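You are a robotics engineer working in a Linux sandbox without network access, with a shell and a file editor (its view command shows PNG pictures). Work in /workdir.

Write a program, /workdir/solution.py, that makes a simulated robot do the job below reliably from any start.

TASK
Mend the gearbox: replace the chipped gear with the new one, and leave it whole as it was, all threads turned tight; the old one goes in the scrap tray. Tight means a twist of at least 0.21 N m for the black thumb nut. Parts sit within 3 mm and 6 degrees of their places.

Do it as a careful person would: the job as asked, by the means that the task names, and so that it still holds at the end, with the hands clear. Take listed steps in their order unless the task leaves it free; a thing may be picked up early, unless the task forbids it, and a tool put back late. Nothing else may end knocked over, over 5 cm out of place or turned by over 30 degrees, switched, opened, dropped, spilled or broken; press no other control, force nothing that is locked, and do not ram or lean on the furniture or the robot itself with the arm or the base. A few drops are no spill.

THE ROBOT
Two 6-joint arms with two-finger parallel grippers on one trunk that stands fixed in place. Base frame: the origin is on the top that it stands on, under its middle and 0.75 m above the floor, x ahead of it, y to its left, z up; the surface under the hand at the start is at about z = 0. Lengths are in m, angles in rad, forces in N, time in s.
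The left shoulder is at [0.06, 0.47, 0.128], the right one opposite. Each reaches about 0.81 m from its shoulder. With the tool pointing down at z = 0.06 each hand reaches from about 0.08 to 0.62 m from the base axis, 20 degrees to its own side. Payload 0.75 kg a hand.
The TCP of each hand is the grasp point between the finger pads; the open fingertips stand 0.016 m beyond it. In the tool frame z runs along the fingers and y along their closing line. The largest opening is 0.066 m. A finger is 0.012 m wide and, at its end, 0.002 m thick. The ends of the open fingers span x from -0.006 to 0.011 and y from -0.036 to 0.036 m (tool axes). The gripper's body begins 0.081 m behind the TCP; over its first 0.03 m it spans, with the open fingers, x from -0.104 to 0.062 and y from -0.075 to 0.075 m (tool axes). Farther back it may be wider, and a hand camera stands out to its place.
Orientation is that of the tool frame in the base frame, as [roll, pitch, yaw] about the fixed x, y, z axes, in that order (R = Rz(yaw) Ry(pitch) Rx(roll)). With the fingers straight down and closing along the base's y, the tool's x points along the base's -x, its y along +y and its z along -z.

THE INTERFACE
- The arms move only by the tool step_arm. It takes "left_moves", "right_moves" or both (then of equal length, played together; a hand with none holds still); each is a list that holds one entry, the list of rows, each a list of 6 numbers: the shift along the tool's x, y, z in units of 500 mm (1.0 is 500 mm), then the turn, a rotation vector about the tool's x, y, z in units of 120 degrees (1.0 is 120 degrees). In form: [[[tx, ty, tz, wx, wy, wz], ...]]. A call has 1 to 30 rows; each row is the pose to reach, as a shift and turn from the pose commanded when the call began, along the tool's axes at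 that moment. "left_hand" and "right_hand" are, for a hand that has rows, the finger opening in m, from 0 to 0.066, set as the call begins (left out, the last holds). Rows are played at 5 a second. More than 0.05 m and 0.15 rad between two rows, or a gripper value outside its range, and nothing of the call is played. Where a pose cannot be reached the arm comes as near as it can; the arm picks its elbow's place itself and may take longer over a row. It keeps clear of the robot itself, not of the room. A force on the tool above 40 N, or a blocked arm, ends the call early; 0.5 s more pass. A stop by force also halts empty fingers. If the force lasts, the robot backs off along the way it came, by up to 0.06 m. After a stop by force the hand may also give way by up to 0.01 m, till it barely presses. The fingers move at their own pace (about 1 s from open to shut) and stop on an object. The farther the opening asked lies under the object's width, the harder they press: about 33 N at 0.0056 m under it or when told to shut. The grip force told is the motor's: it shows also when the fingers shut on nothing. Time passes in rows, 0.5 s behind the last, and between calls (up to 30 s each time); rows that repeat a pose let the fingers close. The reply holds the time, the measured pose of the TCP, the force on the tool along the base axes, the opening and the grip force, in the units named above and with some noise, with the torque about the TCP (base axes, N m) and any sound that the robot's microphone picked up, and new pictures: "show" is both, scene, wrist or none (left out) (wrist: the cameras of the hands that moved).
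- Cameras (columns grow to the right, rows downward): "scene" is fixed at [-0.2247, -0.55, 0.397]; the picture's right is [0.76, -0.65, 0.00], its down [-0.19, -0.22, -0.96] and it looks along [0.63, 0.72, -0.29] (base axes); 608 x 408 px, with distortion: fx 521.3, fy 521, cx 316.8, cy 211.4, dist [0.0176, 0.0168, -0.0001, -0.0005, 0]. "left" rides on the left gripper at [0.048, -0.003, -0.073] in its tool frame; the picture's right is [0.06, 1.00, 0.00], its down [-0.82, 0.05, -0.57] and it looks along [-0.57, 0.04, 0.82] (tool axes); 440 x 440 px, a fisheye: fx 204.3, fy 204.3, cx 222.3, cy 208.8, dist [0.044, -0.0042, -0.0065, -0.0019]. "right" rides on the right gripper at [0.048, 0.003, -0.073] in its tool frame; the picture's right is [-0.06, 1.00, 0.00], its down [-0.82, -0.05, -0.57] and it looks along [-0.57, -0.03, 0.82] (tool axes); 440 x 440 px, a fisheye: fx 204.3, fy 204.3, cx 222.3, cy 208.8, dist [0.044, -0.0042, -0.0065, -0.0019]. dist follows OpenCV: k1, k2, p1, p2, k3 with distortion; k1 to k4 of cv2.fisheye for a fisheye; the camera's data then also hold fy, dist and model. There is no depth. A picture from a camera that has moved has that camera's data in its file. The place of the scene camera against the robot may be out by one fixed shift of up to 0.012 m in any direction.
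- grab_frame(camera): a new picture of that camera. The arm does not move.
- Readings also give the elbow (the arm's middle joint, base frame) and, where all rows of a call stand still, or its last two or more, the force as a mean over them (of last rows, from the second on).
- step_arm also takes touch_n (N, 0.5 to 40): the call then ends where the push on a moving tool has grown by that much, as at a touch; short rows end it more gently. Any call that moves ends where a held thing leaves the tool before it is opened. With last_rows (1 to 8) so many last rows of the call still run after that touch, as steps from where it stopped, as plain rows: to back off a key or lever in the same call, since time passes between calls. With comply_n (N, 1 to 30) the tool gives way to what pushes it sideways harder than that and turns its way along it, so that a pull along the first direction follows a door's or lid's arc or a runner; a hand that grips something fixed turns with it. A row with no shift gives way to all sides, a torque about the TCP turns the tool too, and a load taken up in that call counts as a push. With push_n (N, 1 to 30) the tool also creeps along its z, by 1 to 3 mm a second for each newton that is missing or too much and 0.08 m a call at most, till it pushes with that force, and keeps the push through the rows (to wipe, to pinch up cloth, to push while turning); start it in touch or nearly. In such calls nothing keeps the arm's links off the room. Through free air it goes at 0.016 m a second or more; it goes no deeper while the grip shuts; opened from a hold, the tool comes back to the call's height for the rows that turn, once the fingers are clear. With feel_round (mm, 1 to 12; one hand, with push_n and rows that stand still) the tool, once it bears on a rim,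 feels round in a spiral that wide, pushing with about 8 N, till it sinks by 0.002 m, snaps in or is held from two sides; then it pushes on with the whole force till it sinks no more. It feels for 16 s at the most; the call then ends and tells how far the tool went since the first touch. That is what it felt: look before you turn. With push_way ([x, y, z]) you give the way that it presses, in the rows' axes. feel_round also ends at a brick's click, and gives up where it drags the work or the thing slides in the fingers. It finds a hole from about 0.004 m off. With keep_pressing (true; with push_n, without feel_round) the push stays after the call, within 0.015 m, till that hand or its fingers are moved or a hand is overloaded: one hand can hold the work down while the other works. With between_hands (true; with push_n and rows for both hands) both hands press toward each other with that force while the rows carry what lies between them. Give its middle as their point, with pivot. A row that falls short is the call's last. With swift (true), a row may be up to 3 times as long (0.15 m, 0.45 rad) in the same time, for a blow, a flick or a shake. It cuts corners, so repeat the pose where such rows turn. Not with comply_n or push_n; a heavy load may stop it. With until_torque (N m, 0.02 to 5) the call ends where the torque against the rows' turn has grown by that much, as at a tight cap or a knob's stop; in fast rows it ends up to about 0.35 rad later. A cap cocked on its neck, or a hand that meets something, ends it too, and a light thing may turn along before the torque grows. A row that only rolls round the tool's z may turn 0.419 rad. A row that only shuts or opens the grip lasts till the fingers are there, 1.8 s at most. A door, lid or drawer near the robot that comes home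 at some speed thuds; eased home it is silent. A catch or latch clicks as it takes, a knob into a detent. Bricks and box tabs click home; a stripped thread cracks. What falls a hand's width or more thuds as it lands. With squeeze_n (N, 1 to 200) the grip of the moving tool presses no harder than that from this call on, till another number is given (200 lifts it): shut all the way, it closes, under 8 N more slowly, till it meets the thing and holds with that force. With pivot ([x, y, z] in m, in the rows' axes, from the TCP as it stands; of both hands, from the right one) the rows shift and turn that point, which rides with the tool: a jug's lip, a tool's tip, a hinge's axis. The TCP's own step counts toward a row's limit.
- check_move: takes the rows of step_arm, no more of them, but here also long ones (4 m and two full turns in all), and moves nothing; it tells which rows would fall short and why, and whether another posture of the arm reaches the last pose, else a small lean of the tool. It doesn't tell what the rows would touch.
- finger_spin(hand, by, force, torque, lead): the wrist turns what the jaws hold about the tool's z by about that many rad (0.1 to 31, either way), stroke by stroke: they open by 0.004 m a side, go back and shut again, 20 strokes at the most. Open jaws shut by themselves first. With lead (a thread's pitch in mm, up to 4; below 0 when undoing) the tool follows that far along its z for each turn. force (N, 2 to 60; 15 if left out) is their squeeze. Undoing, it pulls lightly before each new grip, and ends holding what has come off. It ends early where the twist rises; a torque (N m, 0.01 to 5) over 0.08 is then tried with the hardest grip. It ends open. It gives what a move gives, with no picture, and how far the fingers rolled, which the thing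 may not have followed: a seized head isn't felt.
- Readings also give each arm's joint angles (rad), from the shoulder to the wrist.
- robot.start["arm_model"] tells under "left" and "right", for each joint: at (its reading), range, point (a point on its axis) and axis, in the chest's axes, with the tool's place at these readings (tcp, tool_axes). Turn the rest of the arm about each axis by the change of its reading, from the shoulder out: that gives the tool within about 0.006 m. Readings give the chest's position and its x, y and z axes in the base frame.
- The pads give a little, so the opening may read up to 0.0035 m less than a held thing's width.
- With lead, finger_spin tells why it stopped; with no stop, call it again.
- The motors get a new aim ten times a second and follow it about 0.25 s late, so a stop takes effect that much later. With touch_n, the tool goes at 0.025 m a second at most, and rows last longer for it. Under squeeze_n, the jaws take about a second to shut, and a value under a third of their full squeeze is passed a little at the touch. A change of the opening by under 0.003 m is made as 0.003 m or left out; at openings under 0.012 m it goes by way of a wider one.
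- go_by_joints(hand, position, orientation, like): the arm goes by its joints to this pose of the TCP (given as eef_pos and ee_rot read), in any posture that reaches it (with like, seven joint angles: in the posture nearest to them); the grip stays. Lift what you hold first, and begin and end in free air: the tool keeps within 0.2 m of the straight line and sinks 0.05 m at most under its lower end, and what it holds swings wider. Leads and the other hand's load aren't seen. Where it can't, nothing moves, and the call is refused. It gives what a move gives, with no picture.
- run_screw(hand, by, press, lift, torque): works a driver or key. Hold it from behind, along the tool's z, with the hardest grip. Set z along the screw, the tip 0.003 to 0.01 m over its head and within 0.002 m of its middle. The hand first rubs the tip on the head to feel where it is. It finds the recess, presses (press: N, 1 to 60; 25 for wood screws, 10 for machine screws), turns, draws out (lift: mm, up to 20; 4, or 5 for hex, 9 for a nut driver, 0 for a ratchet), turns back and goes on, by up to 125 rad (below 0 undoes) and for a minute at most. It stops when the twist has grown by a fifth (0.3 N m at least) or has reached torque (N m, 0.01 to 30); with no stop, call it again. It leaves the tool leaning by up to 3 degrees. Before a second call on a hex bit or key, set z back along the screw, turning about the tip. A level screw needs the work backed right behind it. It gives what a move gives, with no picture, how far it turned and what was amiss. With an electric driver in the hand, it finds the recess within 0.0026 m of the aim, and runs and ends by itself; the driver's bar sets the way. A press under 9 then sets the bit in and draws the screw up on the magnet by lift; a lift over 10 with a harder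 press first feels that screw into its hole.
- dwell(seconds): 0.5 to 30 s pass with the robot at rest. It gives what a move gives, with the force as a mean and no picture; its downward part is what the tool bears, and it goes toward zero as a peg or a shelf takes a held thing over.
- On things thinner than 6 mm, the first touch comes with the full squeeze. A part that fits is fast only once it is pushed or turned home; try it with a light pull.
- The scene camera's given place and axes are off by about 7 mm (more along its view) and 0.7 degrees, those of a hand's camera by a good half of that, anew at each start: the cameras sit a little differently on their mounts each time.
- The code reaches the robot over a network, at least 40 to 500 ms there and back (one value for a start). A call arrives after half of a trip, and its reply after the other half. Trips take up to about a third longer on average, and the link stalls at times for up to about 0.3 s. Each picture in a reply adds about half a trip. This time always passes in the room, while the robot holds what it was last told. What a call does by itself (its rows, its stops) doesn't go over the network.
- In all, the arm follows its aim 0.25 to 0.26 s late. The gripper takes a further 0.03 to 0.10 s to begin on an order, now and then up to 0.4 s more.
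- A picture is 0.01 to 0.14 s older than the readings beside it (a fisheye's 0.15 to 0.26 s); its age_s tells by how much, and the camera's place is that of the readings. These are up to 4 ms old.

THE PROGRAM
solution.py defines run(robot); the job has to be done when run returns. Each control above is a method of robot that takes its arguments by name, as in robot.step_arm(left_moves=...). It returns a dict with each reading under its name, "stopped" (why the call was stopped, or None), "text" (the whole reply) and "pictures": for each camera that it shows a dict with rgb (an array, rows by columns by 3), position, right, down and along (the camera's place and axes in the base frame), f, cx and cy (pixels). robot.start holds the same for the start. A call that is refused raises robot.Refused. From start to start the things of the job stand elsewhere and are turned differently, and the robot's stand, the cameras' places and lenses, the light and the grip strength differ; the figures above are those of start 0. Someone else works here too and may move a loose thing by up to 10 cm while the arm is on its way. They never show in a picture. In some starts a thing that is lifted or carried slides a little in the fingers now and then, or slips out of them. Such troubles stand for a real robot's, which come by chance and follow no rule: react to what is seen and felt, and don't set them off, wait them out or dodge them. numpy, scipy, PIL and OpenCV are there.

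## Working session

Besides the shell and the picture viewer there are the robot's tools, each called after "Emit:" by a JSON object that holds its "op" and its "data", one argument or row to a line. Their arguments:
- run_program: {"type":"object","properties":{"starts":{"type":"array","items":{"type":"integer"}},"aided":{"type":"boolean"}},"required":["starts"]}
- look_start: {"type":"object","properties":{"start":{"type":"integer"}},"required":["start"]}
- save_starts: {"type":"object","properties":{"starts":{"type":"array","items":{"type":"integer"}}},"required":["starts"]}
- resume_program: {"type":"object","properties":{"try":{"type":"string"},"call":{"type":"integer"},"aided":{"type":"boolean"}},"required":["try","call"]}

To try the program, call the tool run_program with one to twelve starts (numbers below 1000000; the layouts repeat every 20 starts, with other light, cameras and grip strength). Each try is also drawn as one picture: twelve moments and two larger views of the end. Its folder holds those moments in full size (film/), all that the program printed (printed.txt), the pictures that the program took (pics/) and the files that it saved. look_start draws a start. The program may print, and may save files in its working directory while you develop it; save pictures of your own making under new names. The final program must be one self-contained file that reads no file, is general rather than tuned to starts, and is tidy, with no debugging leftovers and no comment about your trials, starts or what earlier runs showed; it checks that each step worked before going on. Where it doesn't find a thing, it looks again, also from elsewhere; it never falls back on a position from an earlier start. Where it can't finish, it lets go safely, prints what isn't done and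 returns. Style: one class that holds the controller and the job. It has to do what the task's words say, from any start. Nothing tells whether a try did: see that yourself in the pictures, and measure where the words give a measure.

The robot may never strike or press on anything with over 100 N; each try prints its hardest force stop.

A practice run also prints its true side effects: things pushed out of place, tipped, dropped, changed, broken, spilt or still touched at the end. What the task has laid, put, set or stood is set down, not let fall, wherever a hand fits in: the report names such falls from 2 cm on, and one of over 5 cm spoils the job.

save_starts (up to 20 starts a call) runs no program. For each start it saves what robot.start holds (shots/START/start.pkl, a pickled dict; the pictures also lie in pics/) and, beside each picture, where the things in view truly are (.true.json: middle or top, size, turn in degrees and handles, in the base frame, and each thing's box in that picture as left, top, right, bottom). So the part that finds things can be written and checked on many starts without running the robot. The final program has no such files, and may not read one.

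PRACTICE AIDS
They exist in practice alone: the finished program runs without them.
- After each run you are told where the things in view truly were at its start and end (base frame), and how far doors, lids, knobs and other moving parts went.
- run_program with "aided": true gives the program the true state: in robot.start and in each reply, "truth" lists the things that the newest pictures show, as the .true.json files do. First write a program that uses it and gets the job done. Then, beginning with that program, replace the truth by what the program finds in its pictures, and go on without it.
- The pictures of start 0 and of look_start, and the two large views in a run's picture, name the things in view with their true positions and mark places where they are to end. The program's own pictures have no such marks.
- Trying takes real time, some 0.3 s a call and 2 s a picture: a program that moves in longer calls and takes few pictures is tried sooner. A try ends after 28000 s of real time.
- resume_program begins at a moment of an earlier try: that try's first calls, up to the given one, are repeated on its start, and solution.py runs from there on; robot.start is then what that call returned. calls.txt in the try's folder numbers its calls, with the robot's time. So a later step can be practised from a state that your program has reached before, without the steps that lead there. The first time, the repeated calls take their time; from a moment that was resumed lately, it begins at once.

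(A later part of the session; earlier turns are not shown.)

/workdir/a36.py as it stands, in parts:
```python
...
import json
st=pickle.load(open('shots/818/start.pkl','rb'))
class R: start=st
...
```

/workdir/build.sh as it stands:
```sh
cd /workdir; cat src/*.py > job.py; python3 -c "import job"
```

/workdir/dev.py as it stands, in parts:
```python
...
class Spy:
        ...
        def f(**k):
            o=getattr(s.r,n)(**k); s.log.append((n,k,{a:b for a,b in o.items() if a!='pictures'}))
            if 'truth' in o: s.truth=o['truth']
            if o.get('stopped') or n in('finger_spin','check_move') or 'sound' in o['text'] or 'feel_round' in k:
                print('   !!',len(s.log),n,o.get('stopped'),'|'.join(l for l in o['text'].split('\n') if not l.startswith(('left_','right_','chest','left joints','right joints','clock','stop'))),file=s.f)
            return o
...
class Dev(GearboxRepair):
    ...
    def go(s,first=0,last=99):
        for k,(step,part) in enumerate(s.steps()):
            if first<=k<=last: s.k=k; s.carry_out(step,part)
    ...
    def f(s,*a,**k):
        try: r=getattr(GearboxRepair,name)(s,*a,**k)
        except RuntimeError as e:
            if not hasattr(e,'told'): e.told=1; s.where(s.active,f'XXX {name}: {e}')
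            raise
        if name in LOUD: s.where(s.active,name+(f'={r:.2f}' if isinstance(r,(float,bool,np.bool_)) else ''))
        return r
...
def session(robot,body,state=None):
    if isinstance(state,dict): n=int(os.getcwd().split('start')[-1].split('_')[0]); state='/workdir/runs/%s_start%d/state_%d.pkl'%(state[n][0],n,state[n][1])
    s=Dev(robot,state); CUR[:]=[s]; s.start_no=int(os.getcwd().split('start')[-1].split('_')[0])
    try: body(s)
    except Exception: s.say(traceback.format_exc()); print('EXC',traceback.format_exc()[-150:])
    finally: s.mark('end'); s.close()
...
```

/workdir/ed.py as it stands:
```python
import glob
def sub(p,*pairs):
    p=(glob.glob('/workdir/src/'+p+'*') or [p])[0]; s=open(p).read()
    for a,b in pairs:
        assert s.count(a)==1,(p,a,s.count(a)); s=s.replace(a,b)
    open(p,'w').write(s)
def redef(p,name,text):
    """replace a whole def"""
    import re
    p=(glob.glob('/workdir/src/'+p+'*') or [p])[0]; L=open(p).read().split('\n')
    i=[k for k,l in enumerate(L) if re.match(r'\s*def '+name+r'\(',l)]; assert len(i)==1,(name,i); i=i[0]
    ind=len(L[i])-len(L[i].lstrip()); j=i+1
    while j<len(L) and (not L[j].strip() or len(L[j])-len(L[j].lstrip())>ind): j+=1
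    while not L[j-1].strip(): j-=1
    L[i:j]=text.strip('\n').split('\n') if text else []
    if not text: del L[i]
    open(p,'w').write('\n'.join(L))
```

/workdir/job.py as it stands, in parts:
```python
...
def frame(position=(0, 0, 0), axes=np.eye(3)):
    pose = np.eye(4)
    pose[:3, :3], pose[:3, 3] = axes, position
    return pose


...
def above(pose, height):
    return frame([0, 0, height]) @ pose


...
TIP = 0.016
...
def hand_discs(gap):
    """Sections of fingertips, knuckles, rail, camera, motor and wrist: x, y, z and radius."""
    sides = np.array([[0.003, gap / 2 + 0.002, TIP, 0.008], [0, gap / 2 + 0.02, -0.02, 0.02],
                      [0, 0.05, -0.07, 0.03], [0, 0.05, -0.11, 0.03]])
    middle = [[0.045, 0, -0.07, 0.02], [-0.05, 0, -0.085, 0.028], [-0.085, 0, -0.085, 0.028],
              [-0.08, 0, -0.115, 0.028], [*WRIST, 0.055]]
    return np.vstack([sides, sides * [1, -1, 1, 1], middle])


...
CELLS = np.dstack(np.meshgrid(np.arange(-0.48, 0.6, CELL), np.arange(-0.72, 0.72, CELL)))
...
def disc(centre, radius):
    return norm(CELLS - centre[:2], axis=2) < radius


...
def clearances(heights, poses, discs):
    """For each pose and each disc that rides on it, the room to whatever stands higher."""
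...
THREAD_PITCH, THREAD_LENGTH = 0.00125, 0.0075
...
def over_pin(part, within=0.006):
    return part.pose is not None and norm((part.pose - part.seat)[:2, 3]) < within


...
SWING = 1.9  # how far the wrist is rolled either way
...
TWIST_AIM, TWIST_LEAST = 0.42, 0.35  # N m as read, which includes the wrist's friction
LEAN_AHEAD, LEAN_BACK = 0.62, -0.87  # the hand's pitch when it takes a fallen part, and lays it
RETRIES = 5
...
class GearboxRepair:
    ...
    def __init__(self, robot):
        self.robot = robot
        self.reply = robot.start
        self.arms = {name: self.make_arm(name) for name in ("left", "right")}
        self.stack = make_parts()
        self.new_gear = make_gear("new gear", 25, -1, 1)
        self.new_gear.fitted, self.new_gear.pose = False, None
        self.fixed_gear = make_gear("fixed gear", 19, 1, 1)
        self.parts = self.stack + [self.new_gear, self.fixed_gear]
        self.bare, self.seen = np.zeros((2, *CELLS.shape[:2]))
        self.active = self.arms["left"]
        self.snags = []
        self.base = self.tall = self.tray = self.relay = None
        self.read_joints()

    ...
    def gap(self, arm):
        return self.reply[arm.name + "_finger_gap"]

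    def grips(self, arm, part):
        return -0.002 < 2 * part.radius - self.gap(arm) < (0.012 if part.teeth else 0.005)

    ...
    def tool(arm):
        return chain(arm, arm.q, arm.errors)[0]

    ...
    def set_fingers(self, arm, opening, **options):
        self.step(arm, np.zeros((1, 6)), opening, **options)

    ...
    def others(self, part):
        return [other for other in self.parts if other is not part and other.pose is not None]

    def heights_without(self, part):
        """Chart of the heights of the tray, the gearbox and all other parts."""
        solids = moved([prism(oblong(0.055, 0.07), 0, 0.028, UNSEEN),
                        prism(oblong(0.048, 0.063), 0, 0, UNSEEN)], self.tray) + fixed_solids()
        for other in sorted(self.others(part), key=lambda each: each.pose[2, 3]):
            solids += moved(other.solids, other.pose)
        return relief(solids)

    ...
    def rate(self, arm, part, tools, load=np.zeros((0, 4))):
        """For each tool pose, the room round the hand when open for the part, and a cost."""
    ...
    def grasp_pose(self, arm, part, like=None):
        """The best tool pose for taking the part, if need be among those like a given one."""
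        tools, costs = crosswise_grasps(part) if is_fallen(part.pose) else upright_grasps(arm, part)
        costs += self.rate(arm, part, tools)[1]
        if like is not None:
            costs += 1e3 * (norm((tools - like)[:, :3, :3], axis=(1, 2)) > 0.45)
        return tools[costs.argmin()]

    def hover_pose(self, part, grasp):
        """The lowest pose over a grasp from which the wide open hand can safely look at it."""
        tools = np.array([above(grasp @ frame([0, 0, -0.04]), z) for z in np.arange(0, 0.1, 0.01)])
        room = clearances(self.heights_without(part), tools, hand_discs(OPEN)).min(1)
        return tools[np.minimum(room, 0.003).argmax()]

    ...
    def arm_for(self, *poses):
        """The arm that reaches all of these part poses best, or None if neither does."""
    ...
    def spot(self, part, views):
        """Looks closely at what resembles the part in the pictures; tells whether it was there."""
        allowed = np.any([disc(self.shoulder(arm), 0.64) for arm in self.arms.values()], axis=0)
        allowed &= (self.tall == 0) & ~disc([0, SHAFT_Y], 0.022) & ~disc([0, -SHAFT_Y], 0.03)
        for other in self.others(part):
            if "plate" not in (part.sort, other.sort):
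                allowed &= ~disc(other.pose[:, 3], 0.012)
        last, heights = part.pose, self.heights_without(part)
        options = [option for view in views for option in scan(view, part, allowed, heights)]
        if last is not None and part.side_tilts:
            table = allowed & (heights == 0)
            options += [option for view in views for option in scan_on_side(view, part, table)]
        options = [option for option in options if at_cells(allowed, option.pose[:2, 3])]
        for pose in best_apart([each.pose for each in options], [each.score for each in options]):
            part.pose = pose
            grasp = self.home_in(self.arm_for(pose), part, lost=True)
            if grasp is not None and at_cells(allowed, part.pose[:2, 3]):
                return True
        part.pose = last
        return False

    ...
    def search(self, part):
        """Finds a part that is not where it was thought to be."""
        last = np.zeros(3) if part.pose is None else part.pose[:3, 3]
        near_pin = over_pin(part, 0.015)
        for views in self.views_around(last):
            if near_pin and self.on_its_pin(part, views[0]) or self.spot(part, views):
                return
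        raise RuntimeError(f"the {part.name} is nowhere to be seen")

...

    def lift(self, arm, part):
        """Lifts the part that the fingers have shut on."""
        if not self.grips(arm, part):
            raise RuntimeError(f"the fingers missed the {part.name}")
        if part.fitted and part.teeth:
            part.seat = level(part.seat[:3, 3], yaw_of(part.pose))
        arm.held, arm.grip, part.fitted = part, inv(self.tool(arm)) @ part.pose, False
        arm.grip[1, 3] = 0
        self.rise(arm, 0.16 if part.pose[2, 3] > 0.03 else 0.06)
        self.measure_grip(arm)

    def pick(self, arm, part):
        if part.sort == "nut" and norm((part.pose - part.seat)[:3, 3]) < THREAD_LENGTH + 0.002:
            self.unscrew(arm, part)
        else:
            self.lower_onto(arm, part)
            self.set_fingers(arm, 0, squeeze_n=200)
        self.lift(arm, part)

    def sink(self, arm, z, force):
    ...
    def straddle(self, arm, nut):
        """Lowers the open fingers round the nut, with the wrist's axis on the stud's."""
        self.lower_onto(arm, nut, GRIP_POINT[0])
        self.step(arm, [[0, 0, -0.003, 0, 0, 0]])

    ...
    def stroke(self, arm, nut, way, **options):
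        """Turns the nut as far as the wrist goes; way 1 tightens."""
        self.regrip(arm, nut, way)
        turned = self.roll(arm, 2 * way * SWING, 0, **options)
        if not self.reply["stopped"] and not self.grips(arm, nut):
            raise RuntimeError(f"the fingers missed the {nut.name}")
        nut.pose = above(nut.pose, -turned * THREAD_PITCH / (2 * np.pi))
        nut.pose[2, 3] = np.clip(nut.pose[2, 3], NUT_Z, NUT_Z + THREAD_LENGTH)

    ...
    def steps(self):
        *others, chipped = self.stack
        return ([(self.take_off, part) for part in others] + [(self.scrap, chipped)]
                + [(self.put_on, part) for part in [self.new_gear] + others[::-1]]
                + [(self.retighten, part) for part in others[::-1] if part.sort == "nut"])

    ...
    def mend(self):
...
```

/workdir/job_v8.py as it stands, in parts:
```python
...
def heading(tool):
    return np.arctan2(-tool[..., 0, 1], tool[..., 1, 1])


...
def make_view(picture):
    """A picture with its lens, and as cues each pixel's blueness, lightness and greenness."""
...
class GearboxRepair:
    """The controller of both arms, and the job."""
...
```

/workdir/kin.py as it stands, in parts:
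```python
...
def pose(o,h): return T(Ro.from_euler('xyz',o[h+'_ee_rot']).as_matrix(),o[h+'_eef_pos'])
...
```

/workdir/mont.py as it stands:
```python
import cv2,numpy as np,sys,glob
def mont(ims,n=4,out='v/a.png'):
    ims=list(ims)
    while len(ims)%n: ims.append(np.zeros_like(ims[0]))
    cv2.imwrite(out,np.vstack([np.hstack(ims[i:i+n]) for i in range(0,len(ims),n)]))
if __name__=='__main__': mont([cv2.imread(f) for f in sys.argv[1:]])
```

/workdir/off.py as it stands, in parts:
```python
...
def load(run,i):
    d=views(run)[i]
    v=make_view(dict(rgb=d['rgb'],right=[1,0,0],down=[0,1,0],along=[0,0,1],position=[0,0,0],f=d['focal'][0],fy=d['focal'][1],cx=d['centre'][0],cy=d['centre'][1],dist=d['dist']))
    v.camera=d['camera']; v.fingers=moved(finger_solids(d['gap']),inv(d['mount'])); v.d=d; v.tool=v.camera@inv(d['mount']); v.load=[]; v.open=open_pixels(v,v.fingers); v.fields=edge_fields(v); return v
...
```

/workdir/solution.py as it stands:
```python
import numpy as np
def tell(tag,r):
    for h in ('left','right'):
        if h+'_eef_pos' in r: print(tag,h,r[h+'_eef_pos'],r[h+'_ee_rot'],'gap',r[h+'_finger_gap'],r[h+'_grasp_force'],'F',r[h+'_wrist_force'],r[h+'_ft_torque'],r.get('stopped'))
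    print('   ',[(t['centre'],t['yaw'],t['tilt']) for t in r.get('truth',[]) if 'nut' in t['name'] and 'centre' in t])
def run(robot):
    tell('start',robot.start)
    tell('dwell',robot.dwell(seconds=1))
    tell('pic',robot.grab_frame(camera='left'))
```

Emit:
{"op": "resume_program", "data": {
  "try": "035_start814",
  "call": 197,
  "aided": true
}}

```text
start 814: the program ran to its end; ended at 405 s after 2 calls; force stops 0; side effects: gear nut1 is still touched; picture: runs/042_start814/film.png
truly, at the start (base frame, m): twenty-eight-tooth gear middle [0.34, 0.048, 0.043], turned 96.0 degrees; sixteen-tooth gear middle [0.34, 0.092, 0.043], turned -90.0 degrees; new gear middle [0.233, 0.379, 0.013], turned -129.0 degrees; nineteen-tooth gear middle [0.34, 0.092, 0.056], turned -90.0 degrees; twenty-two-tooth gear middle [0.34, 0.048, 0.069], turned 98.0 degrees; twenty-two-tooth gear middle [0.34, 0.092, 0.069], turned -90.0 degrees; nineteen-tooth gear middle [0.34, 0.048, 0.082], turned 99.0 degrees; hub gear middle [0.34, 0.092, 0.088], turned -90.0 degrees; bronze collar middle [0.34, 0.048, 0.095], turned -90.0 degrees; end plate middle [0.34, 0.07, 0.106], turned -90.0 degrees; black thumb nut middle [0.34, 0.162, 0.118], turned -90.0 degrees; black thumb nut middle [0.34, -0.022, 0.118], turned -90.0 degrees; chipped gear middle [0.34, 0.048, 0.056], turned 97.0 degrees; scrap tray top [0.313, -0.198, 0.004], turned -117.0 degrees; leaflet middle [0.597, 0.153, 0.133], turned -93.0 degrees; scrap tray middle [0.313, -0.198, 0.016], turned -117.0 degrees
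truly, at the end (base frame, m): twenty-eight-tooth gear middle [0.34, 0.048, 0.043], turned 96.0 degrees; sixteen-tooth gear middle [0.34, 0.092, 0.043], turned -90.0 degrees; new gear middle [0.233, 0.379, 0.013], turned -129.0 degrees; nineteen-tooth gear middle [0.34, 0.092, 0.056], turned -90.0 degrees; twenty-two-tooth gear middle [0.34, 0.048, 0.069], turned 98.0 degrees; twenty-two-tooth gear middle [0.34, 0.092, 0.069], turned -90.0 degrees; nineteen-tooth gear middle [0.34, 0.048, 0.082], turned 99.0 degrees; hub gear middle [0.34, 0.092, 0.088], turned -90.0 degrees; bronze collar middle [0.34, 0.048, 0.095], turned -90.0 degrees; end plate middle [0.34, 0.07, 0.106], turned -90.0 degrees; black thumb nut middle [0.229, 0.086, 0.008], turned 138.0 degrees; black thumb nut middle [0.339, -0.022, 0.132], turned -25.0 degrees; chipped gear middle [0.34, 0.048, 0.056], turned 97.0 degrees; scrap tray top [0.313, -0.198, 0.004], turned -117.0 degrees; scrap tray middle [0.313, -0.198, 0.016], turned -117.0 degrees; packing card middle [0.294, 0.378, 0.003], turned -60.0 degrees
start left [0.2701, 0.4486, 0.249] [-3.109, 0.006, 2.648] gap 0.066 0.1 F [-0.1, 0.0, -0.6] [0.0, 0.01, 0.01] None
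start right [0.3435, -0.0272, 0.1341] [3.103, -0.017, -0.215] gap 0.0262 32.5 F [-2.4, -5.3, -6.6] [0.17, -0.21, -0.03] None
    [([0.229, 0.086, 0.008], 138.0, 0), ([0.339, -0.023, 0.131], -25.0, 2)]
dwell left [0.2701, 0.4486, 0.2489] [-3.109, 0.006, 2.648] gap 0.066 0.1 F [-0.7, 0.1, 0.3] [-0.03, 0.03, -0.02] None
dwell right [0.3438, -0.0265, 0.1358] [3.107, -0.018, -0.215] gap 0.0262 33.4 F [-2.3, -4.0, -5.3] [0.14, -0.18, -0.04] None
    [([0.229, 0.086, 0.008], 138.0, 0), ([0.339, -0.022, 0.132], -25.0, 2)]
    [([0.229, 0.086, 0.008], 138.0, 0), ([0.339, -0.022, 0.132], -25.0, 2)]
```

```bash
cd /workdir && cp job_v8.py solution.py; cat > a44.py <<'E'
import pickle,glob,numpy as np
np.set_printoptions(precision=1,suppress=True,linewidth=200)
R=[];T=[];G=[]
for d in sorted(glob.glob('runs/0*_start*/log.pkl')):
    if int(d[5:8]) not in (15,16,17,21,23,39): continue
    L=pickle.load(open(d,'rb')); prev=None; cnt=0
    for i,(n,k,r) in enumerate(L):
        if n!='step_arm': continue
        h='left' if 'left_moves' in k else 'right'; rows=np.array(k[h+'_moves'][0])
        if prev is not None and h+'_hand' not in k and abs(rows[-1,5])<.1: R.append((1e3*(r[h+'_eef_pos'][2]-prev[h+'_eef_pos'][2]),r[h+'_wrist_force'][2],rows[-1,2]*500,cnt,d[5:17],i)); cnt=0
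        prev=r if k.get(h+'_hand')==0 and rows[-1,5]<-1 else None
        cnt+=prev is not None
R.sort()
print(len(R),np.percentile([r[0] for r in R],[0,2,5,25,50,75,100]),np.percentile([r[2] for r in R],[0,50,100]))
for r in R[:8]: print(r)
E
python3 a44.py
```

```text
107 [-0.2  0.1  1.1  4.2  5.9  7.4 11.8] [-24.2 -17.5  -5.7]
(-0.20000000000000573, -5.2, np.float64(-6.561493535105489), 12, '016_start105', 202)
(0.0, -6.2, np.float64(-6.11809010292591), 12, '017_start203', 187)
(0.09999999999998899, -5.1, np.float64(-5.686309254070182), 12, '021_start500', 191)
(0.40000000000001146, -6.8, np.float64(-6.904879003549524), 12, '023_start614', 188)
(0.5999999999999894, -5.1, np.float64(-6.140795678870104), 12, '016_start110', 193)
(1.0000000000000009, -4.8, np.float64(-6.4593753508447875), 1, '016_start105', 209)
(1.2000000000000066, -5.3, np.float64(-6.0301864725835905), 12, '021_start513', 184)
(1.5000000000000013, -6.2, np.float64(-6.135280592038245), 12, '023_start603', 194)
```

```bash
cd /workdir && grep -c comes_off src/70*.py; cat > e11.py <<'E'
from ed import *
redef('70','unscrew','''
    def comes_off(self, arm):
        """Pulls lightly at what the fingers hold; tells whether it follows."""
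        start = self.tool(arm)[2, 3]
        for _ in range(7):
            self.step(arm, [[0, 0, -0.004, 0, 0, 0]] * 3)
            if self.reply[arm.name + "_wrist_force"][2] < -LIGHT_PULL:
                break
            if self.tool(arm)[2, 3] > start + 0.003:
                return True
        return False

    def unscrew(self, arm, nut):
        """Turns the nut off its thread; ends with the fingers shut on it."""
        self.straddle(arm, nut)
        nut.pose, nut.fitted = nut.seat, False
        for count in range(1, 24):
            self.stroke(arm, nut, -1, squeeze_n=200)
            grip = inv(self.tool(arm)) @ nut.pose
            if count * SWING / np.pi > THREAD_LENGTH / THREAD_PITCH + 1 and self.comes_off(arm):
                nut.pose = self.tool(arm) @ grip
                return
        raise RuntimeError(f"the {nut.name} does not come off")
''')
sub('70',('''        self.set_fingers(arm, 0, squeeze_n=200)
        twists, borne''','''        self.set_fingers(arm, 0, squeeze_n=200)
        self.check_grip(arm, nut)
        twists, borne'''),
('''        if not self.reply["stopped"] and not self.grips(arm, nut):
            raise RuntimeError(f"the fingers missed the {nut.name}")
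''','''        if not self.reply["stopped"] or self.gap(arm) < 2 * nut.radius:
            self.check_grip(arm, nut)
'''),
('''    def lift(self, arm, part):
        """Lifts the part that the fingers have shut on."""
        if not self.grips(arm, part):
            raise RuntimeError(f"the fingers missed the {part.name}")
''','''    def check_grip(self, arm, part):
        if not self.grips(arm, part):
            raise RuntimeError(f"the fingers missed the {part.name}")

    def lift(self, arm, part):
        """Lifts the part that the fingers have shut on."""
        self.check_grip(arm, part)
'''))
sub('50',('''LEAN_AHEAD, LEAN_BACK =''','''LIGHT_PULL = 14  # N as read, which includes the joints' friction
LEAN_AHEAD, LEAN_BACK ='''))
E
python3 e11.py && ./build.sh
cat >> a44.py <<'E'
print('Fz after pull',np.percentile([r[1] for r in R],[0,5,50,95,100]))
for d in sorted(glob.glob('runs/0*_start*/log.pkl')):
    if int(d[5:8]) not in (15,16,17,21,23,34,39): continue
    for n,k,r in pickle.load(open(d,'rb')):
        h='left' if 'left_moves' in k else 'right'
        if n=='step_arm' and k.get(h+'_hand')==0 and abs(k[h+'_moves'][0][-1][5])>1: (T if r['stopped'] else G).append(r[h+'_finger_gap']*1e3)
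print('gap stopped',np.unique(np.round(T),return_counts=True),'ran',np.unique(np.round(G,1),return_counts=True))
E
python3 a44.py | tail -4; ls runs/039_start814 | grep state | sort -t_ -k2 -n | head -4
cat > solution.py <<'E'
import sys; sys.path.insert(0,'/workdir')
from dev import *
def body(s):
    step=s.step
    def spy(arm,rows,*a,**k):
        r=step(arm,rows,*a,**k)
        if len(rows)==3 and rows[0][2]==-0.004: print('  z %.1f Fz %.1f'%(s.tool(arm)[2,3]*1e3,s.reply[arm.name+'_wrist_force'][2]),end='')
        return r
    s.step=spy; stroke=s.stroke; n=[0]
    def st(arm,nut,way,**k):
        stroke(arm,nut,way,**k); n[0]+=1
        if n[0]%12 in (0,4,9): print('\n',n[0],'z %.1f'%(s.tool(arm)[2,3]*1e3),end='')
        if n[0]%12 in (4,9): print(' ->',s.comes_off(arm),end='')
    s.stroke=st
    s.go(0,1); del s.step,s.stroke
def run(robot): session(robot,body,sorted(glob.glob('/workdir/runs/039_start814/state_*'),key=lambda f:int(f.split('_')[-1][:-4]))[0])
E
```

```text
0
(1.2000000000000066, -5.3, np.float64(-6.0301864725835905), 12, '021_start513', 184)
(1.5000000000000013, -6.2, np.float64(-6.135280592038245), 12, '023_start603', 194)
Fz after pull [-9.5 -7.8 -5.9 -4.  -2.6]
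gap stopped (array([ 0.,  7.,  8., 12., 15., 24., 25., 26., 27.]), array([45,  2, 18,  1,  1,  1,  7, 26, 51])) ran (array([23.4, 24.6, 24.8, 24.9, 25. , 25.1, 25.2, 25.3, 25.4, 25.5, 25.8, 25.9, 26. , 26.1, 26.2, 26.3, 26.4, 26.5, 26.6, 26.7, 26.8, 26.9, 27. , 27.1, 27.2, 27.3, 27.4]), array([  1,   1,   3,   2,   1,   2,   2,   1,   2,   2,   2,   4,  81,  84, 195, 130, 236, 221, 142, 149, 119, 186, 148,  67,  34,  11,   1]))
state_95.pkl
state_147.pkl
state_219.pkl
state_241.pkl
```

```bash
cd /workdir && python3 - <<'E'
import pickle,glob
for d in sorted(glob.glob('runs/0*_start*/log.pkl')):
    if int(d[5:8]) not in (15,16,17,21,23,34,39): continue
    o=[]
    for i,(n,k,r) in enumerate(pickle.load(open(d,'rb'))):
        h='left' if 'left_moves' in k else 'right'
        if n=='step_arm' and k.get(h+'_hand')==0 and abs(k[h+'_moves'][0][-1][5])>1 and r[h+'_finger_gap']<.0245: o.append((i+1,'+' if k[h+'_moves'][0][-1][5]>0 else '-',round(r[h+'_finger_gap']*1e3),str(r['stopped'])[30:52]))
    if o: print(d[5:17],len(o),o[:3])
E
```

```text
016_start114 47 [(109, '-', 0, 'the force on the tool '), (117, '-', 0, 'the force on the tool '), (125, '-', 0, 'the held thing left th')]
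016_start118 1 [(617, '+', 23, '')]
039_start818 20 [(694, '+', 8, 'the torque grew by the'), (709, '+', 8, 'the torque grew by the'), (724, '+', 8, 'the torque grew by the')]
```

Emit:
{"op": "resume_program", "data": {
  "try": "039_start814",
  "call": 95,
  "aided": true
}}

```text
start 814: the program ran to its end; ended at 446 s after 129 calls; force stops 0; side effects: none; picture: runs/043_start814/film.png
truly, at the start (base frame, m): twenty-eight-tooth gear middle [0.34, 0.048, 0.043], turned 96.0 degrees; sixteen-tooth gear middle [0.34, 0.092, 0.043], turned -90.0 degrees; new gear middle [0.233, 0.379, 0.013], turned -129.0 degrees; nineteen-tooth gear middle [0.34, 0.092, 0.056], turned -90.0 degrees; twenty-two-tooth gear middle [0.34, 0.048, 0.069], turned 98.0 degrees; twenty-two-tooth gear middle [0.34, 0.092, 0.069], turned -90.0 degrees; nineteen-tooth gear middle [0.34, 0.048, 0.082], turned 99.0 degrees; hub gear middle [0.34, 0.092, 0.088], turned -90.0 degrees; bronze collar middle [0.34, 0.048, 0.095], turned -90.0 degrees; end plate middle [0.34, 0.07, 0.106], turned -90.0 degrees; black thumb nut middle [0.34, 0.162, 0.118], turned -90.0 degrees; black thumb nut middle [0.34, -0.022, 0.118], turned -90.0 degrees; chipped gear middle [0.34, 0.048, 0.056], turned 97.0 degrees; scrap tray top [0.313, -0.198, 0.004], turned -117.0 degrees; leaflet middle [0.597, 0.153, 0.133], turned -93.0 degrees; scrap tray middle [0.313, -0.198, 0.016], turned -117.0 degrees
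truly, at the end (base frame, m): twenty-eight-tooth gear middle [0.34, 0.048, 0.043], turned 96.0 degrees; sixteen-tooth gear middle [0.34, 0.092, 0.043], turned -90.0 degrees; new gear middle [0.233, 0.379, 0.013], turned -129.0 degrees; nineteen-tooth gear middle [0.34, 0.092, 0.056], turned -90.0 degrees; twenty-two-tooth gear middle [0.34, 0.048, 0.069], turned 98.0 degrees; twenty-two-tooth gear middle [0.34, 0.092, 0.069], turned -90.0 degrees; nineteen-tooth gear middle [0.34, 0.048, 0.082], turned 99.0 degrees; hub gear middle [0.34, 0.092, 0.088], turned -90.0 degrees; end plate middle [0.34, 0.07, 0.106], turned -90.0 degrees; black thumb nut middle [0.23, 0.085, 0.008], turned 137.0 degrees; black thumb nut middle [0.245, -0.101, 0.008], turned -178.0 degrees; chipped gear middle [0.34, 0.048, 0.056], turned 97.0 degrees; scrap tray top [0.313, -0.198, 0.004], turned -117.0 degrees; scrap tray middle [0.313, -0.198, 0.016], turned -117.0 degrees; packing card middle [0.294, 0.378, 0.003], turned -60.0 degrees; leaflet middle [0.597, 0.153, 0.133], turned -93.0 degrees

 4 z 131.9  z 131.7 Fz -6.5  z 132.1 Fz -12.0  z 132.1 Fz -16.9 -> False
 9 z 134.0  z 134.0 Fz -7.1  z 134.2 Fz -15.8 -> False
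 12 z 134.4  z 134.5 Fz -4.6  z 136.8 Fz -7.0  z 140.4 Fz -5.4
 16 z 132.9  z 132.6 Fz -14.5 -> False
 21 z 134.3  z 134.6 Fz -7.6  z 135.0 Fz -14.0  z 135.2 Fz -16.3 -> False
 24 z 134.0  z 135.5 Fz -6.1  z 140.3 Fz -6.6
```

```bash
cd /workdir && cp job_v8.py solution.py; awk '{printf "%s:%.1f%s ", $1, $2-p, ($4=="step_arm"?"":substr($4,1,1)); p=$2}' runs/035_start818/calls.txt | tr ' ' '\n' | awk -F: '$1>=1270' | tr '\n' ' '; echo; cat > a45.py <<'E'
from off import *
import json
st=pickle.load(open('shots/818/start.pkl','rb'))
class R: start=st
s=GearboxRepair(R)
F=sorted(glob.glob('runs/035_start818/pics/*.json'),key=lambda f:int(f.split('/')[-1].split('_')[0]))[3:]
G=[int(l.split()[0]) for l in open('runs/035_start818/calls.txt') if 'grab' in l]
p=0; ims=[]
for f,g in zip(F,G):
    d=json.load(open(f)); d['rgb']=cv2.imread(f[:-4]+'png')[...,::-1]; h='left' if 'left' in f else 'right'
    t=make_view(d).read@inv(s.arms[h].mount)
    if g>874 and (g-p>5 or g>1285): print(g,g-p-2,f.split('/')[-1],t[:3,3]*1e3,np.degrees(heading(t)).round(),np.degrees(np.arccos(-t[2,2])).round()); ims.append(cv2.putText(d['rgb'][...,::-1].copy(),str(g),(5,20),0,.7,(0,255,0)))
    p=g
mont([cv2.resize(i,(330,330)) for i in ims[-8:]],4)
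E
python3 a45.py
```

```text
1270:0.2g 1271:3.2 1272:1.2d 1273:0.1g 1274:11.6 1275:1.1d 1276:0.1g 1277:8.0 1278:6.0 1279:1.1d 1280:0.2g 1281:8.0 1282:5.4 1283:1.2d 1284:0.1g 1285:2.1 1286:3.9 1287:5.6 1288:1.2d 1289:0.1g 1290:6.9 1291:1.1d 1292:0.1g 1293:3.5 1294:1.2d 1295:0.1g 1296:8.0 1297:2.9 1298:1.1d 1299:0.2g 1300:7.9 1301:1.4 1302:1.2d 1303:0.1g 1304:7.9 1305:4.4 1306:5.6 1307:0.8 1308:1.8 1309:3.5 1310:1.2d 1311:0.1g 1312:6.4 1313:6.7 1314:1.1d 1315:0.2g 1316:7.9 1317:4.0 1318:1.2d 1319:0.1g 1320:7.1 1321:1.2d 1322:0.1g 1323:7.7 1324:5.0 1325:1.1d 1326:0.1g 1327:8.2 1328:1.1 1329:3.7 1330:5.0 1331:0.8 1332:1.7 1333:5.0 
1289 3 1363_left.json [285.4   0.2 166. ] -64.0 1.0
1292 1 1366_left.json [381.8 131.6  90.7] 6.0 4.0
1295 1 1369_left.json [403.4 135.8  74.9] 16.0 15.0
1299 2 1373_left.json [284.4   0.2  75.3] -120.0 4.0
1303 2 1377_left.json [284.1  -0.7 165.7] 16.0 2.0
1311 6 1385_left.json [355.2  24.1 164.4] -57.0 2.0
1315 2 1390_right.json [ 453.9 -133.4   62.7] 138.0 8.0
1319 2 1394_right.json [404.2 -18.2  69.4] -22.0 21.0
1322 1 1397_right.json [288.6 -17.7  65.8] 17.0 18.0
1326 2 1401_left.json [359.5  22.9 154.8] 23.0 3.0
```

View /workdir/v/a.png

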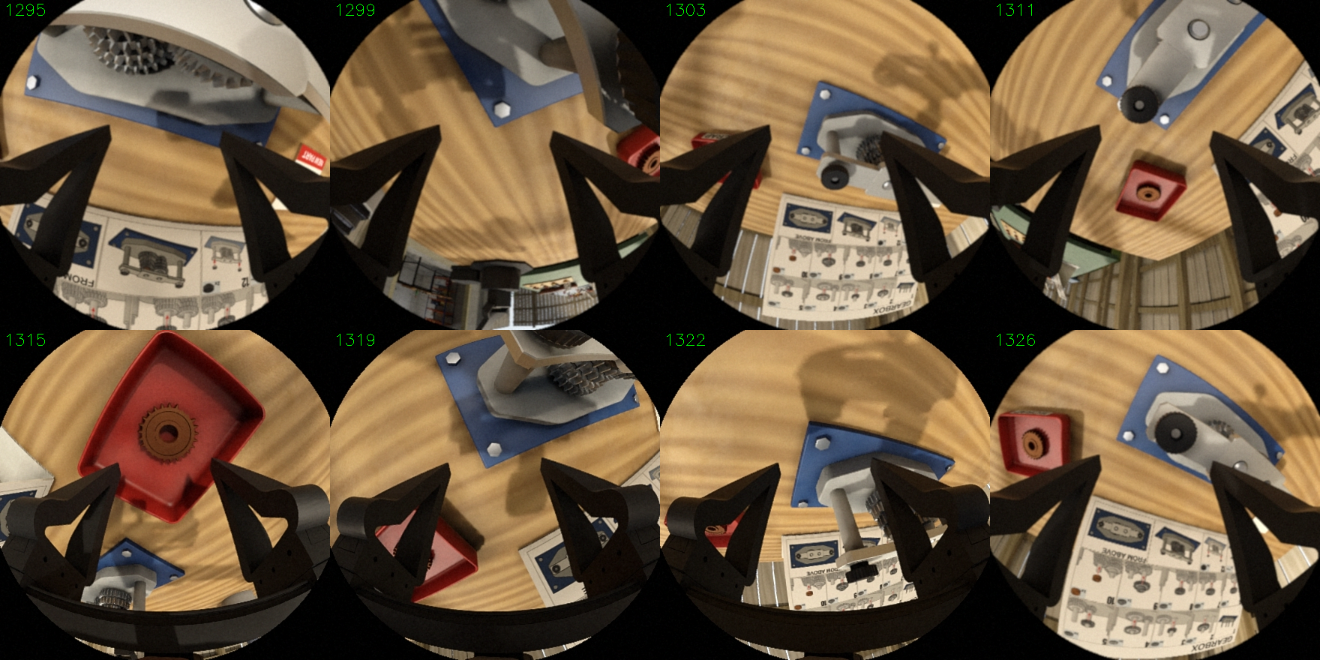

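```bash
cd /workdir && grep -n "def clearances" -A22 src/20*.py; grep -n "def relief" -A14 src/20*.py; cat > a46.py <<'E'
from off import *
st=pickle.load(open('shots/818/start.pkl','rb'))
class R: start=st
s=GearboxRepair(R); s.__dict__.update(pickle.load(open('runs/039_start818/state_621.pkl','rb'))); arm=s.arms['left']; nut=s.stack[0]
for p in ([.015,-.096,.032],[.019,-.097,.032],[.013,-.1,.032],[.02,-.09,.032],[.018,-.097,.04]):
    nut.pose=frame(p); g=s.grasp_pose(arm,nut); h=s.hover_pose(nut,g)
    print(p,'hover',h[:3,3]*1e3,np.degrees(heading(h)).round(),np.degrees(h[:2,2]),clearances(s.heights_without(nut),h[None],hand_discs(OPEN))[0]*1e3,'grasp room',s.rate(arm,nut,g[None])[0]*1e3)
E
python3 a46.py
```

```text
299:def clearances(heights, poses, discs):
300-    """For each pose and each disc that rides on it, the room to whatever stands higher."""
301-    points = discs[:, :3] @ poses[:, :3, :3].transpose(0, 2, 1) + poses[:, None, :3, 3]
302-    points[..., 2] -= np.outer(norm(poses[:, :2, 2], axis=1), discs[:, 3])
303-    levels, layers = np.unique(np.rint(points[..., 2].clip(0, 0.16) / CELL), return_inverse=True)
304-    charts = [distances(heights > k * CELL) - distances(heights <= k * CELL) for k in levels]
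305-    return at_cells(np.array(charts), points[..., :2], layers.reshape(len(poses), -1)) - discs[:, 3]
306-
307-
308-def opened(mask, size):
309-    kernel = np.ones((2 * int(size / CELL / 2) + 1,) * 2)
310-    return cv2.morphologyEx(mask.astype(np.uint8), cv2.MORPH_OPEN, kernel) > 0
311-
312-
313-def red_patches(view):
314-    """Red patches: their poses, long side along y, and by how much they miss the tray's size."""
315-    blueness, greenness, steepness = from_above(view, 0.026)
316-    red = opened((greenness < -0.2) & (blueness < 0.35) & (steepness > 0), 0.012).astype(np.uint8)
317-    for outline in cv2.findContours(red, cv2.RETR_EXTERNAL, cv2.CHAIN_APPROX_NONE)[0]:
318-        centre, sides, angle = cv2.minAreaRect(outline)
319-        yaw = np.radians(angle + 90 * (sides[0] > sides[1]))
320-        yield Record(pose=level([*(CELLS[0, 0] + np.array(centre) * CELL), 0.004], yaw),
321-                     miss=np.abs(np.sort(sides) * CELL - [0.112, 0.142]).max())
286:def relief(solids):
287-    """Chart of the solids' heights, each painted over those before it."""
288-    heights = np.zeros(CELLS.shape[:2])
289-    for _, high, _ in solids:
290-        corners = np.rint((high[:, :2] - CELLS[0, 0]) / CELL * 16).astype(np.int32)
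291-        cv2.fillConvexPoly(heights, corners, high[:, 2].mean(), shift=4)
292-    return heights
293-
294-
295-def distances(blocked):
296-    return CELL * cv2.distanceTransform((~blocked).astype(np.uint8), cv2.DIST_L2, 5)
297-
298-
299-def clearances(heights, poses, discs):
300-    """For each pose and each disc that rides on it, the room to whatever stands higher."""
[0.015, -0.096, 0.032] hover [ 17.5 -97.7  92. ] -35.0 [0. 0.] [1.2e+01 2.6e+01 1.4e+39 1.4e+39 8.0e+00 1.4e+01 1.4e+39 1.4e+39 1.4e+39 1.4e+39 1.4e+39 1.4e+39 1.4e+39] grasp room [-5.6]
[0.019, -0.097, 0.032] hover [ 20.9 -99.3  92. ] -50.0 [0. 0.] [2.0e+01 3.2e+01 1.4e+39 1.4e+39 4.0e+00 1.0e+01 1.4e+39 1.4e+39 1.4e+39 1.4e+39 1.4e+39 1.4e+39 1.4e+39] grasp room [-4.]
[0.013, -0.1, 0.032] hover [  15.3 -101.9   92. ] -40.0 [0. 0.] [1.2e+01 2.3e+01 1.4e+39 1.4e+39 1.2e+01 2.1e+01 1.4e+39 1.4e+39 1.4e+39 1.4e+39 1.4e+39 1.4e+39 1.4e+39] grasp room [-5.6]
[0.02, -0.09, 0.032] hover [ 22.6 -91.5  92. ] -30.0 [0. 0.] [1.2e+01 3.4e+01 1.4e+39 1.4e+39 4.0e+00 8.8e+00 1.4e+39 1.4e+39 1.4e+39 1.4e+39 1.4e+39 1.4e+39 1.4e+39] grasp room [-5.6]
[0.018, -0.097, 0.04] hover [ 20.7 -98.3 100. ] -25.0 [0. 0.] [8.0e+00 2.5e+01 1.4e+39 1.4e+39 1.2e+01 2.0e+01 1.4e+39 1.4e+39 1.4e+39 1.4e+39 1.4e+39 1.4e+39 1.4e+39] grasp room [4.]
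```

```bash
cd /workdir && grep -n "def finger_solids" -A14 src/20*.py; cat > e12.py <<'E'
from ed import *
sub('20',('''    """Sections of fingertips, knuckles, rail, camera, motor and wrist: x, y, z and radius."""
    sides = np.array([[0.003, gap / 2 + 0.002, TIP, 0.008], [0, gap / 2 + 0.02, -0.02, 0.02],
                      [0, 0.05, -0.07, 0.03], [0, 0.05, -0.11, 0.03]])
''','''    """Sections of fingers, rail, camera, motor and wrist: x, y, z and radius."""
    sides = np.array([[0.003, gap / 2 + 0.002, TIP, 0.008], [0.002, gap / 2 + 0.01, -0.002, 0.013],
                      [0, gap / 2 + 0.02, -0.02, 0.02],
                      [0, 0.05, -0.07, 0.03], [0, 0.05, -0.11, 0.03]])
'''))
sub('50',('''        self.bare, self.seen = np.zeros((2, *CELLS.shape[:2]))
''','''        self.bare, self.seen, self.vain_looks = np.zeros((3, *CELLS.shape[:2]))
'''))
sub('65',('''        for other in self.others(part):
            if "plate" not in''','''        allowed &= self.vain_looks < 2
        for other in self.others(part):
            if "plate" not in'''),
('''                return True
        part.pose = last
''','''                return True
            self.vain_looks += disc(pose[:, 3], 0.008)
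        part.pose = last
'''),
('''        near_pin = over_pin(part, 0.015)
''','''        near_pin, self.vain_looks[:] = over_pin(part, 0.015), 0
'''))
E
python3 e12.py && ./build.sh && python3 a46.py | cut -c1-70 && awk 'length>100' job.py | wc -l && cp job.py job_v9.py && cp -r src src_v9
cat > solution.py <<'E'
import sys; sys.path.insert(0,'/workdir')
from dev import *
def run(robot): session(robot,lambda s:s.mend())
E
```

```text
211:def finger_solids(gap):
212-    """Hulls of the fingers in the tool's frame, a little oversize."""
213-    solids = []
214-    for side in (-1, 1):
215-        def section(x0, x1, inner, outer, z):
216-            y0, y1 = side * (gap / 2 + inner), side * (gap / 2 + outer)
217-            return np.array([[x0, y0, z], [x1, y0, z], [x1, y1, z], [x0, y1, z]])
218-        waist = section(-0.02, 0.0195, 0.003, 0.024, -0.03)
219-        solids += [(section(-0.002, 0.0095, -0.001, 0.003, TIP + 0.001), waist, UNSEEN),
220-                   (section(-0.02, 0.021, 0.003, 0.043, -0.028),
221-                    section(-0.03, 0.026, 0.005, 0.043, -0.07), UNSEEN)]
222-    return solids + [prism(oblong(0.07, 0.08) - [0.04, 0], -0.12, -0.062, UNSEEN)]
223-
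224-
225-def finger_sites(view, mount, gap):
[0.015, -0.096, 0.032] hover [ 17.5 -97.7  92. ] -35.0 [0. 0.] [1.2e+0
[0.019, -0.097, 0.032] hover [ 21.5 -98.7  92. ] -35.0 [0. 0.] [1.6e+0
[0.013, -0.1, 0.032] hover [  15.3 -101.9   92. ] -40.0 [0. 0.] [1.2e+
[0.02, -0.09, 0.032] hover [ 22.7 -91.3  92. ] -25.0 [0. 0.] [1.2e+01 
[0.018, -0.097, 0.04] hover [ 20.7 -98.3 100. ] -25.0 [0. 0.] [8.0e+00
0
```

```bash
cd /workdir && cat > solution.py <<'E'
def run(robot):
    r=robot.start
    print(r['stopped'],r['left_eef_pos'],r['left_ee_rot'],r['left_joint angles'],r['left_wrist_force'],r['left_ft_torque'],r['left_finger_gap'],r['right_eef_pos'])
    robot.grab_frame(camera='left'); robot.grab_frame(camera='scene')
E
```

```text
(no output)
```

Emit:
{"op": "resume_program", "data": {
  "try": "035_start818",
  "call": 1305
}}

```text
start 818: the program ran to its end; ended at 2695 s after 2 calls; force stops 2, the hardest at 40 N; side effects: none; picture: runs/044_start818/film.png
truly, at the start (base frame, m): twenty-eight-tooth gear middle [0.34, 0.098, 0.043], turned 96.0 degrees; sixteen-tooth gear middle [0.34, 0.142, 0.043], turned -90.0 degrees; new gear middle [0.442, 0.258, 0.007], turned -33.0 degrees; nineteen-tooth gear middle [0.34, 0.142, 0.056], turned -90.0 degrees; twenty-two-tooth gear middle [0.34, 0.098, 0.069], turned 98.0 degrees; twenty-two-tooth gear middle [0.34, 0.142, 0.069], turned -90.0 degrees; nineteen-tooth gear middle [0.34, 0.098, 0.082], turned 99.0 degrees; hub gear middle [0.34, 0.142, 0.088], turned -90.0 degrees; end plate middle [0.34, 0.12, 0.106], turned -90.0 degrees; black thumb nut middle [0.34, 0.212, 0.118], turned -90.0 degrees; black thumb nut middle [0.34, 0.028, 0.118], turned -90.0 degrees; chipped gear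 middle [0.34, 0.098, 0.056], turned 97.0 degrees; scrap tray top [0.464, -0.149, 0.004], turned -78.0 degrees; scrap tray middle [0.464, -0.149, 0.016], turned -78.0 degrees; leaflet middle [0.61, 0.192, 0.133], turned -87.0 degrees; packing card middle [0.41, 0.38, 0.003], turned -87.0 degrees
truly, at the end (base frame, m): twenty-eight-tooth gear middle [0.34, 0.098, 0.043], turned 96.0 degrees; sixteen-tooth gear middle [0.34, 0.142, 0.043], turned -90.0 degrees; new gear middle [0.34, 0.098, 0.056], turned -173.0 degrees; nineteen-tooth gear middle [0.34, 0.142, 0.056], turned -94.0 degrees; twenty-two-tooth gear middle [0.34, 0.098, 0.069], turned 81.0 degrees; twenty-two-tooth gear middle [0.34, 0.142, 0.069], turned -90.0 degrees; nineteen-tooth gear middle [0.34, 0.098, 0.082], turned 99.0 degrees; hub gear middle [0.34, 0.142, 0.088], turned -104.0 degrees; end plate middle [0.34, 0.119, 0.106], turned -90.0 degrees; black thumb nut middle [0.038, 0.359, 0.014], turned -10.0 degrees; black thumb nut middle [0.34, 0.028, 0.118], turned 47.0 degrees; chipped gear middle [0.465, -0.149, 0.011], turned 27.0 degrees; scrap tray top [0.464, -0.149, 0.004], turned -78.0 degrees; scrap tray middle [0.464, -0.149, 0.016], turned -78.0 degrees; leaflet middle [0.61, 0.192, 0.133], turned -87.0 degrees; packing card middle [0.41, 0.38, 0.003], turned -87.0 degrees
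stopped in row 17 (left hand): the force on the tool passed its limit at 40 N (the readings are from after the stop); the commanded pose is now the measured one [0.3681, 0.0136, 0.1386] [-3.028, 0.024, 1.524] [0.939, 0.859, 0.0, 0.517, 0.106, 1.817, -0.656] [-2.4, 4.4, -2.6] [-0.09, -0.02, -0.06] 0.066 [0.2617, -0.4465, 0.2528]
```

```bash
cd /workdir && cp job_v8.py solution.py; ls runs/044_start818/pics | grep png; python3 -c "
import cv2,glob,numpy as np
F=sorted(glob.glob('runs/044_start818/pics/*.png'),key=lambda f:int(f.split('/')[-1].split('_')[0]))[-2:]
a,b=[cv2.imread(f) for f in F]
cv2.imwrite('v/a.png',np.hstack([a,cv2.resize(b,(656,440))]))"
```

```text
1383_left.png
1384_scene.png
```

View /workdir/v/a.png

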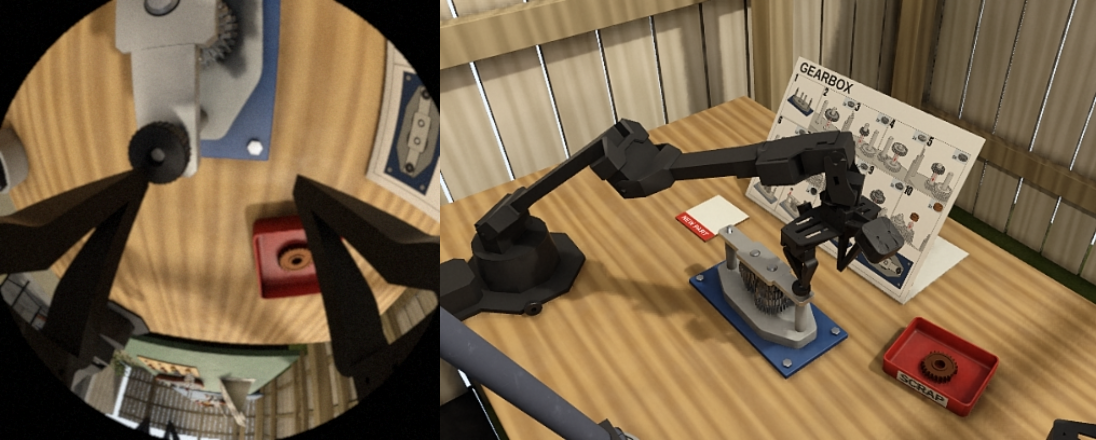

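```bash
cd /workdir; cat > a47.py <<'E'
from off import *
from collections import Counter
st=pickle.load(open('shots/818/start.pkl','rb'))
class R: start=st
C=Counter(); rooms={}
for d in sorted(glob.glob('runs/039_*')+glob.glob('runs/023_*')):
    F=sorted(glob.glob(d+'/state_*'),key=lambda f:int(f.split('_')[-1][:-4]))[:-1]
    for k,f in enumerate(F):
        s=GearboxRepair(R); s.__dict__.update(pickle.load(open(f,'rb'))); step,part=s.steps()[k]; arm=s.arm_for(part.pose)
        g=s.grasp_pose(arm,part)
        tools=np.array([above(g@frame([0,0,-0.04]),z) for z in np.arange(0,0.1,0.01)])
        room=clearances(s.heights_without(part),tools,hand_discs(OPEN)).min(1)
        rooms.setdefault((step.__name__,part.name),[]).append(min(99,int(room[0]*1e3)))
        C[tuple(int(np.minimum(room,m).argmax()) for m in (.003,.008,.012,.016))]+=1
print(C)
for k,v in rooms.items():
    if min(v)<30: print(k,v)
E
python3 a47.py
```

```text
Counter({(0, 0, 0, 0): 181})
('scrap', 'chipped gear') [20, 20, 20, 20, 20, 20, 20, 20, 20, 20]
('put_on', 'new gear') [96, 19, 67, 99, 99, 99, 99, 75, 99, 75]
```

```bash
cd /workdir && python3 - <<'E'
from ed import *
sub('60',('np.minimum(room, 0.003).argmax()','np.minimum(room, 0.012).argmax()'))
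E
./build.sh && grep -n "0.012).argmax" job.py && cp job.py job_v9.py && rm -rf src_v9 && cp -r src src_v9
cat > solution.py <<'E'
import sys; sys.path.insert(0,'/workdir')
from dev import *
def run(robot): session(robot,lambda s:s.mend())
E
df -h /workdir | tail -1
```

```text
1280:        return tools[np.minimum(room, 0.012).argmax()]
/dev/vda        252G   17G   66G  20% /
```

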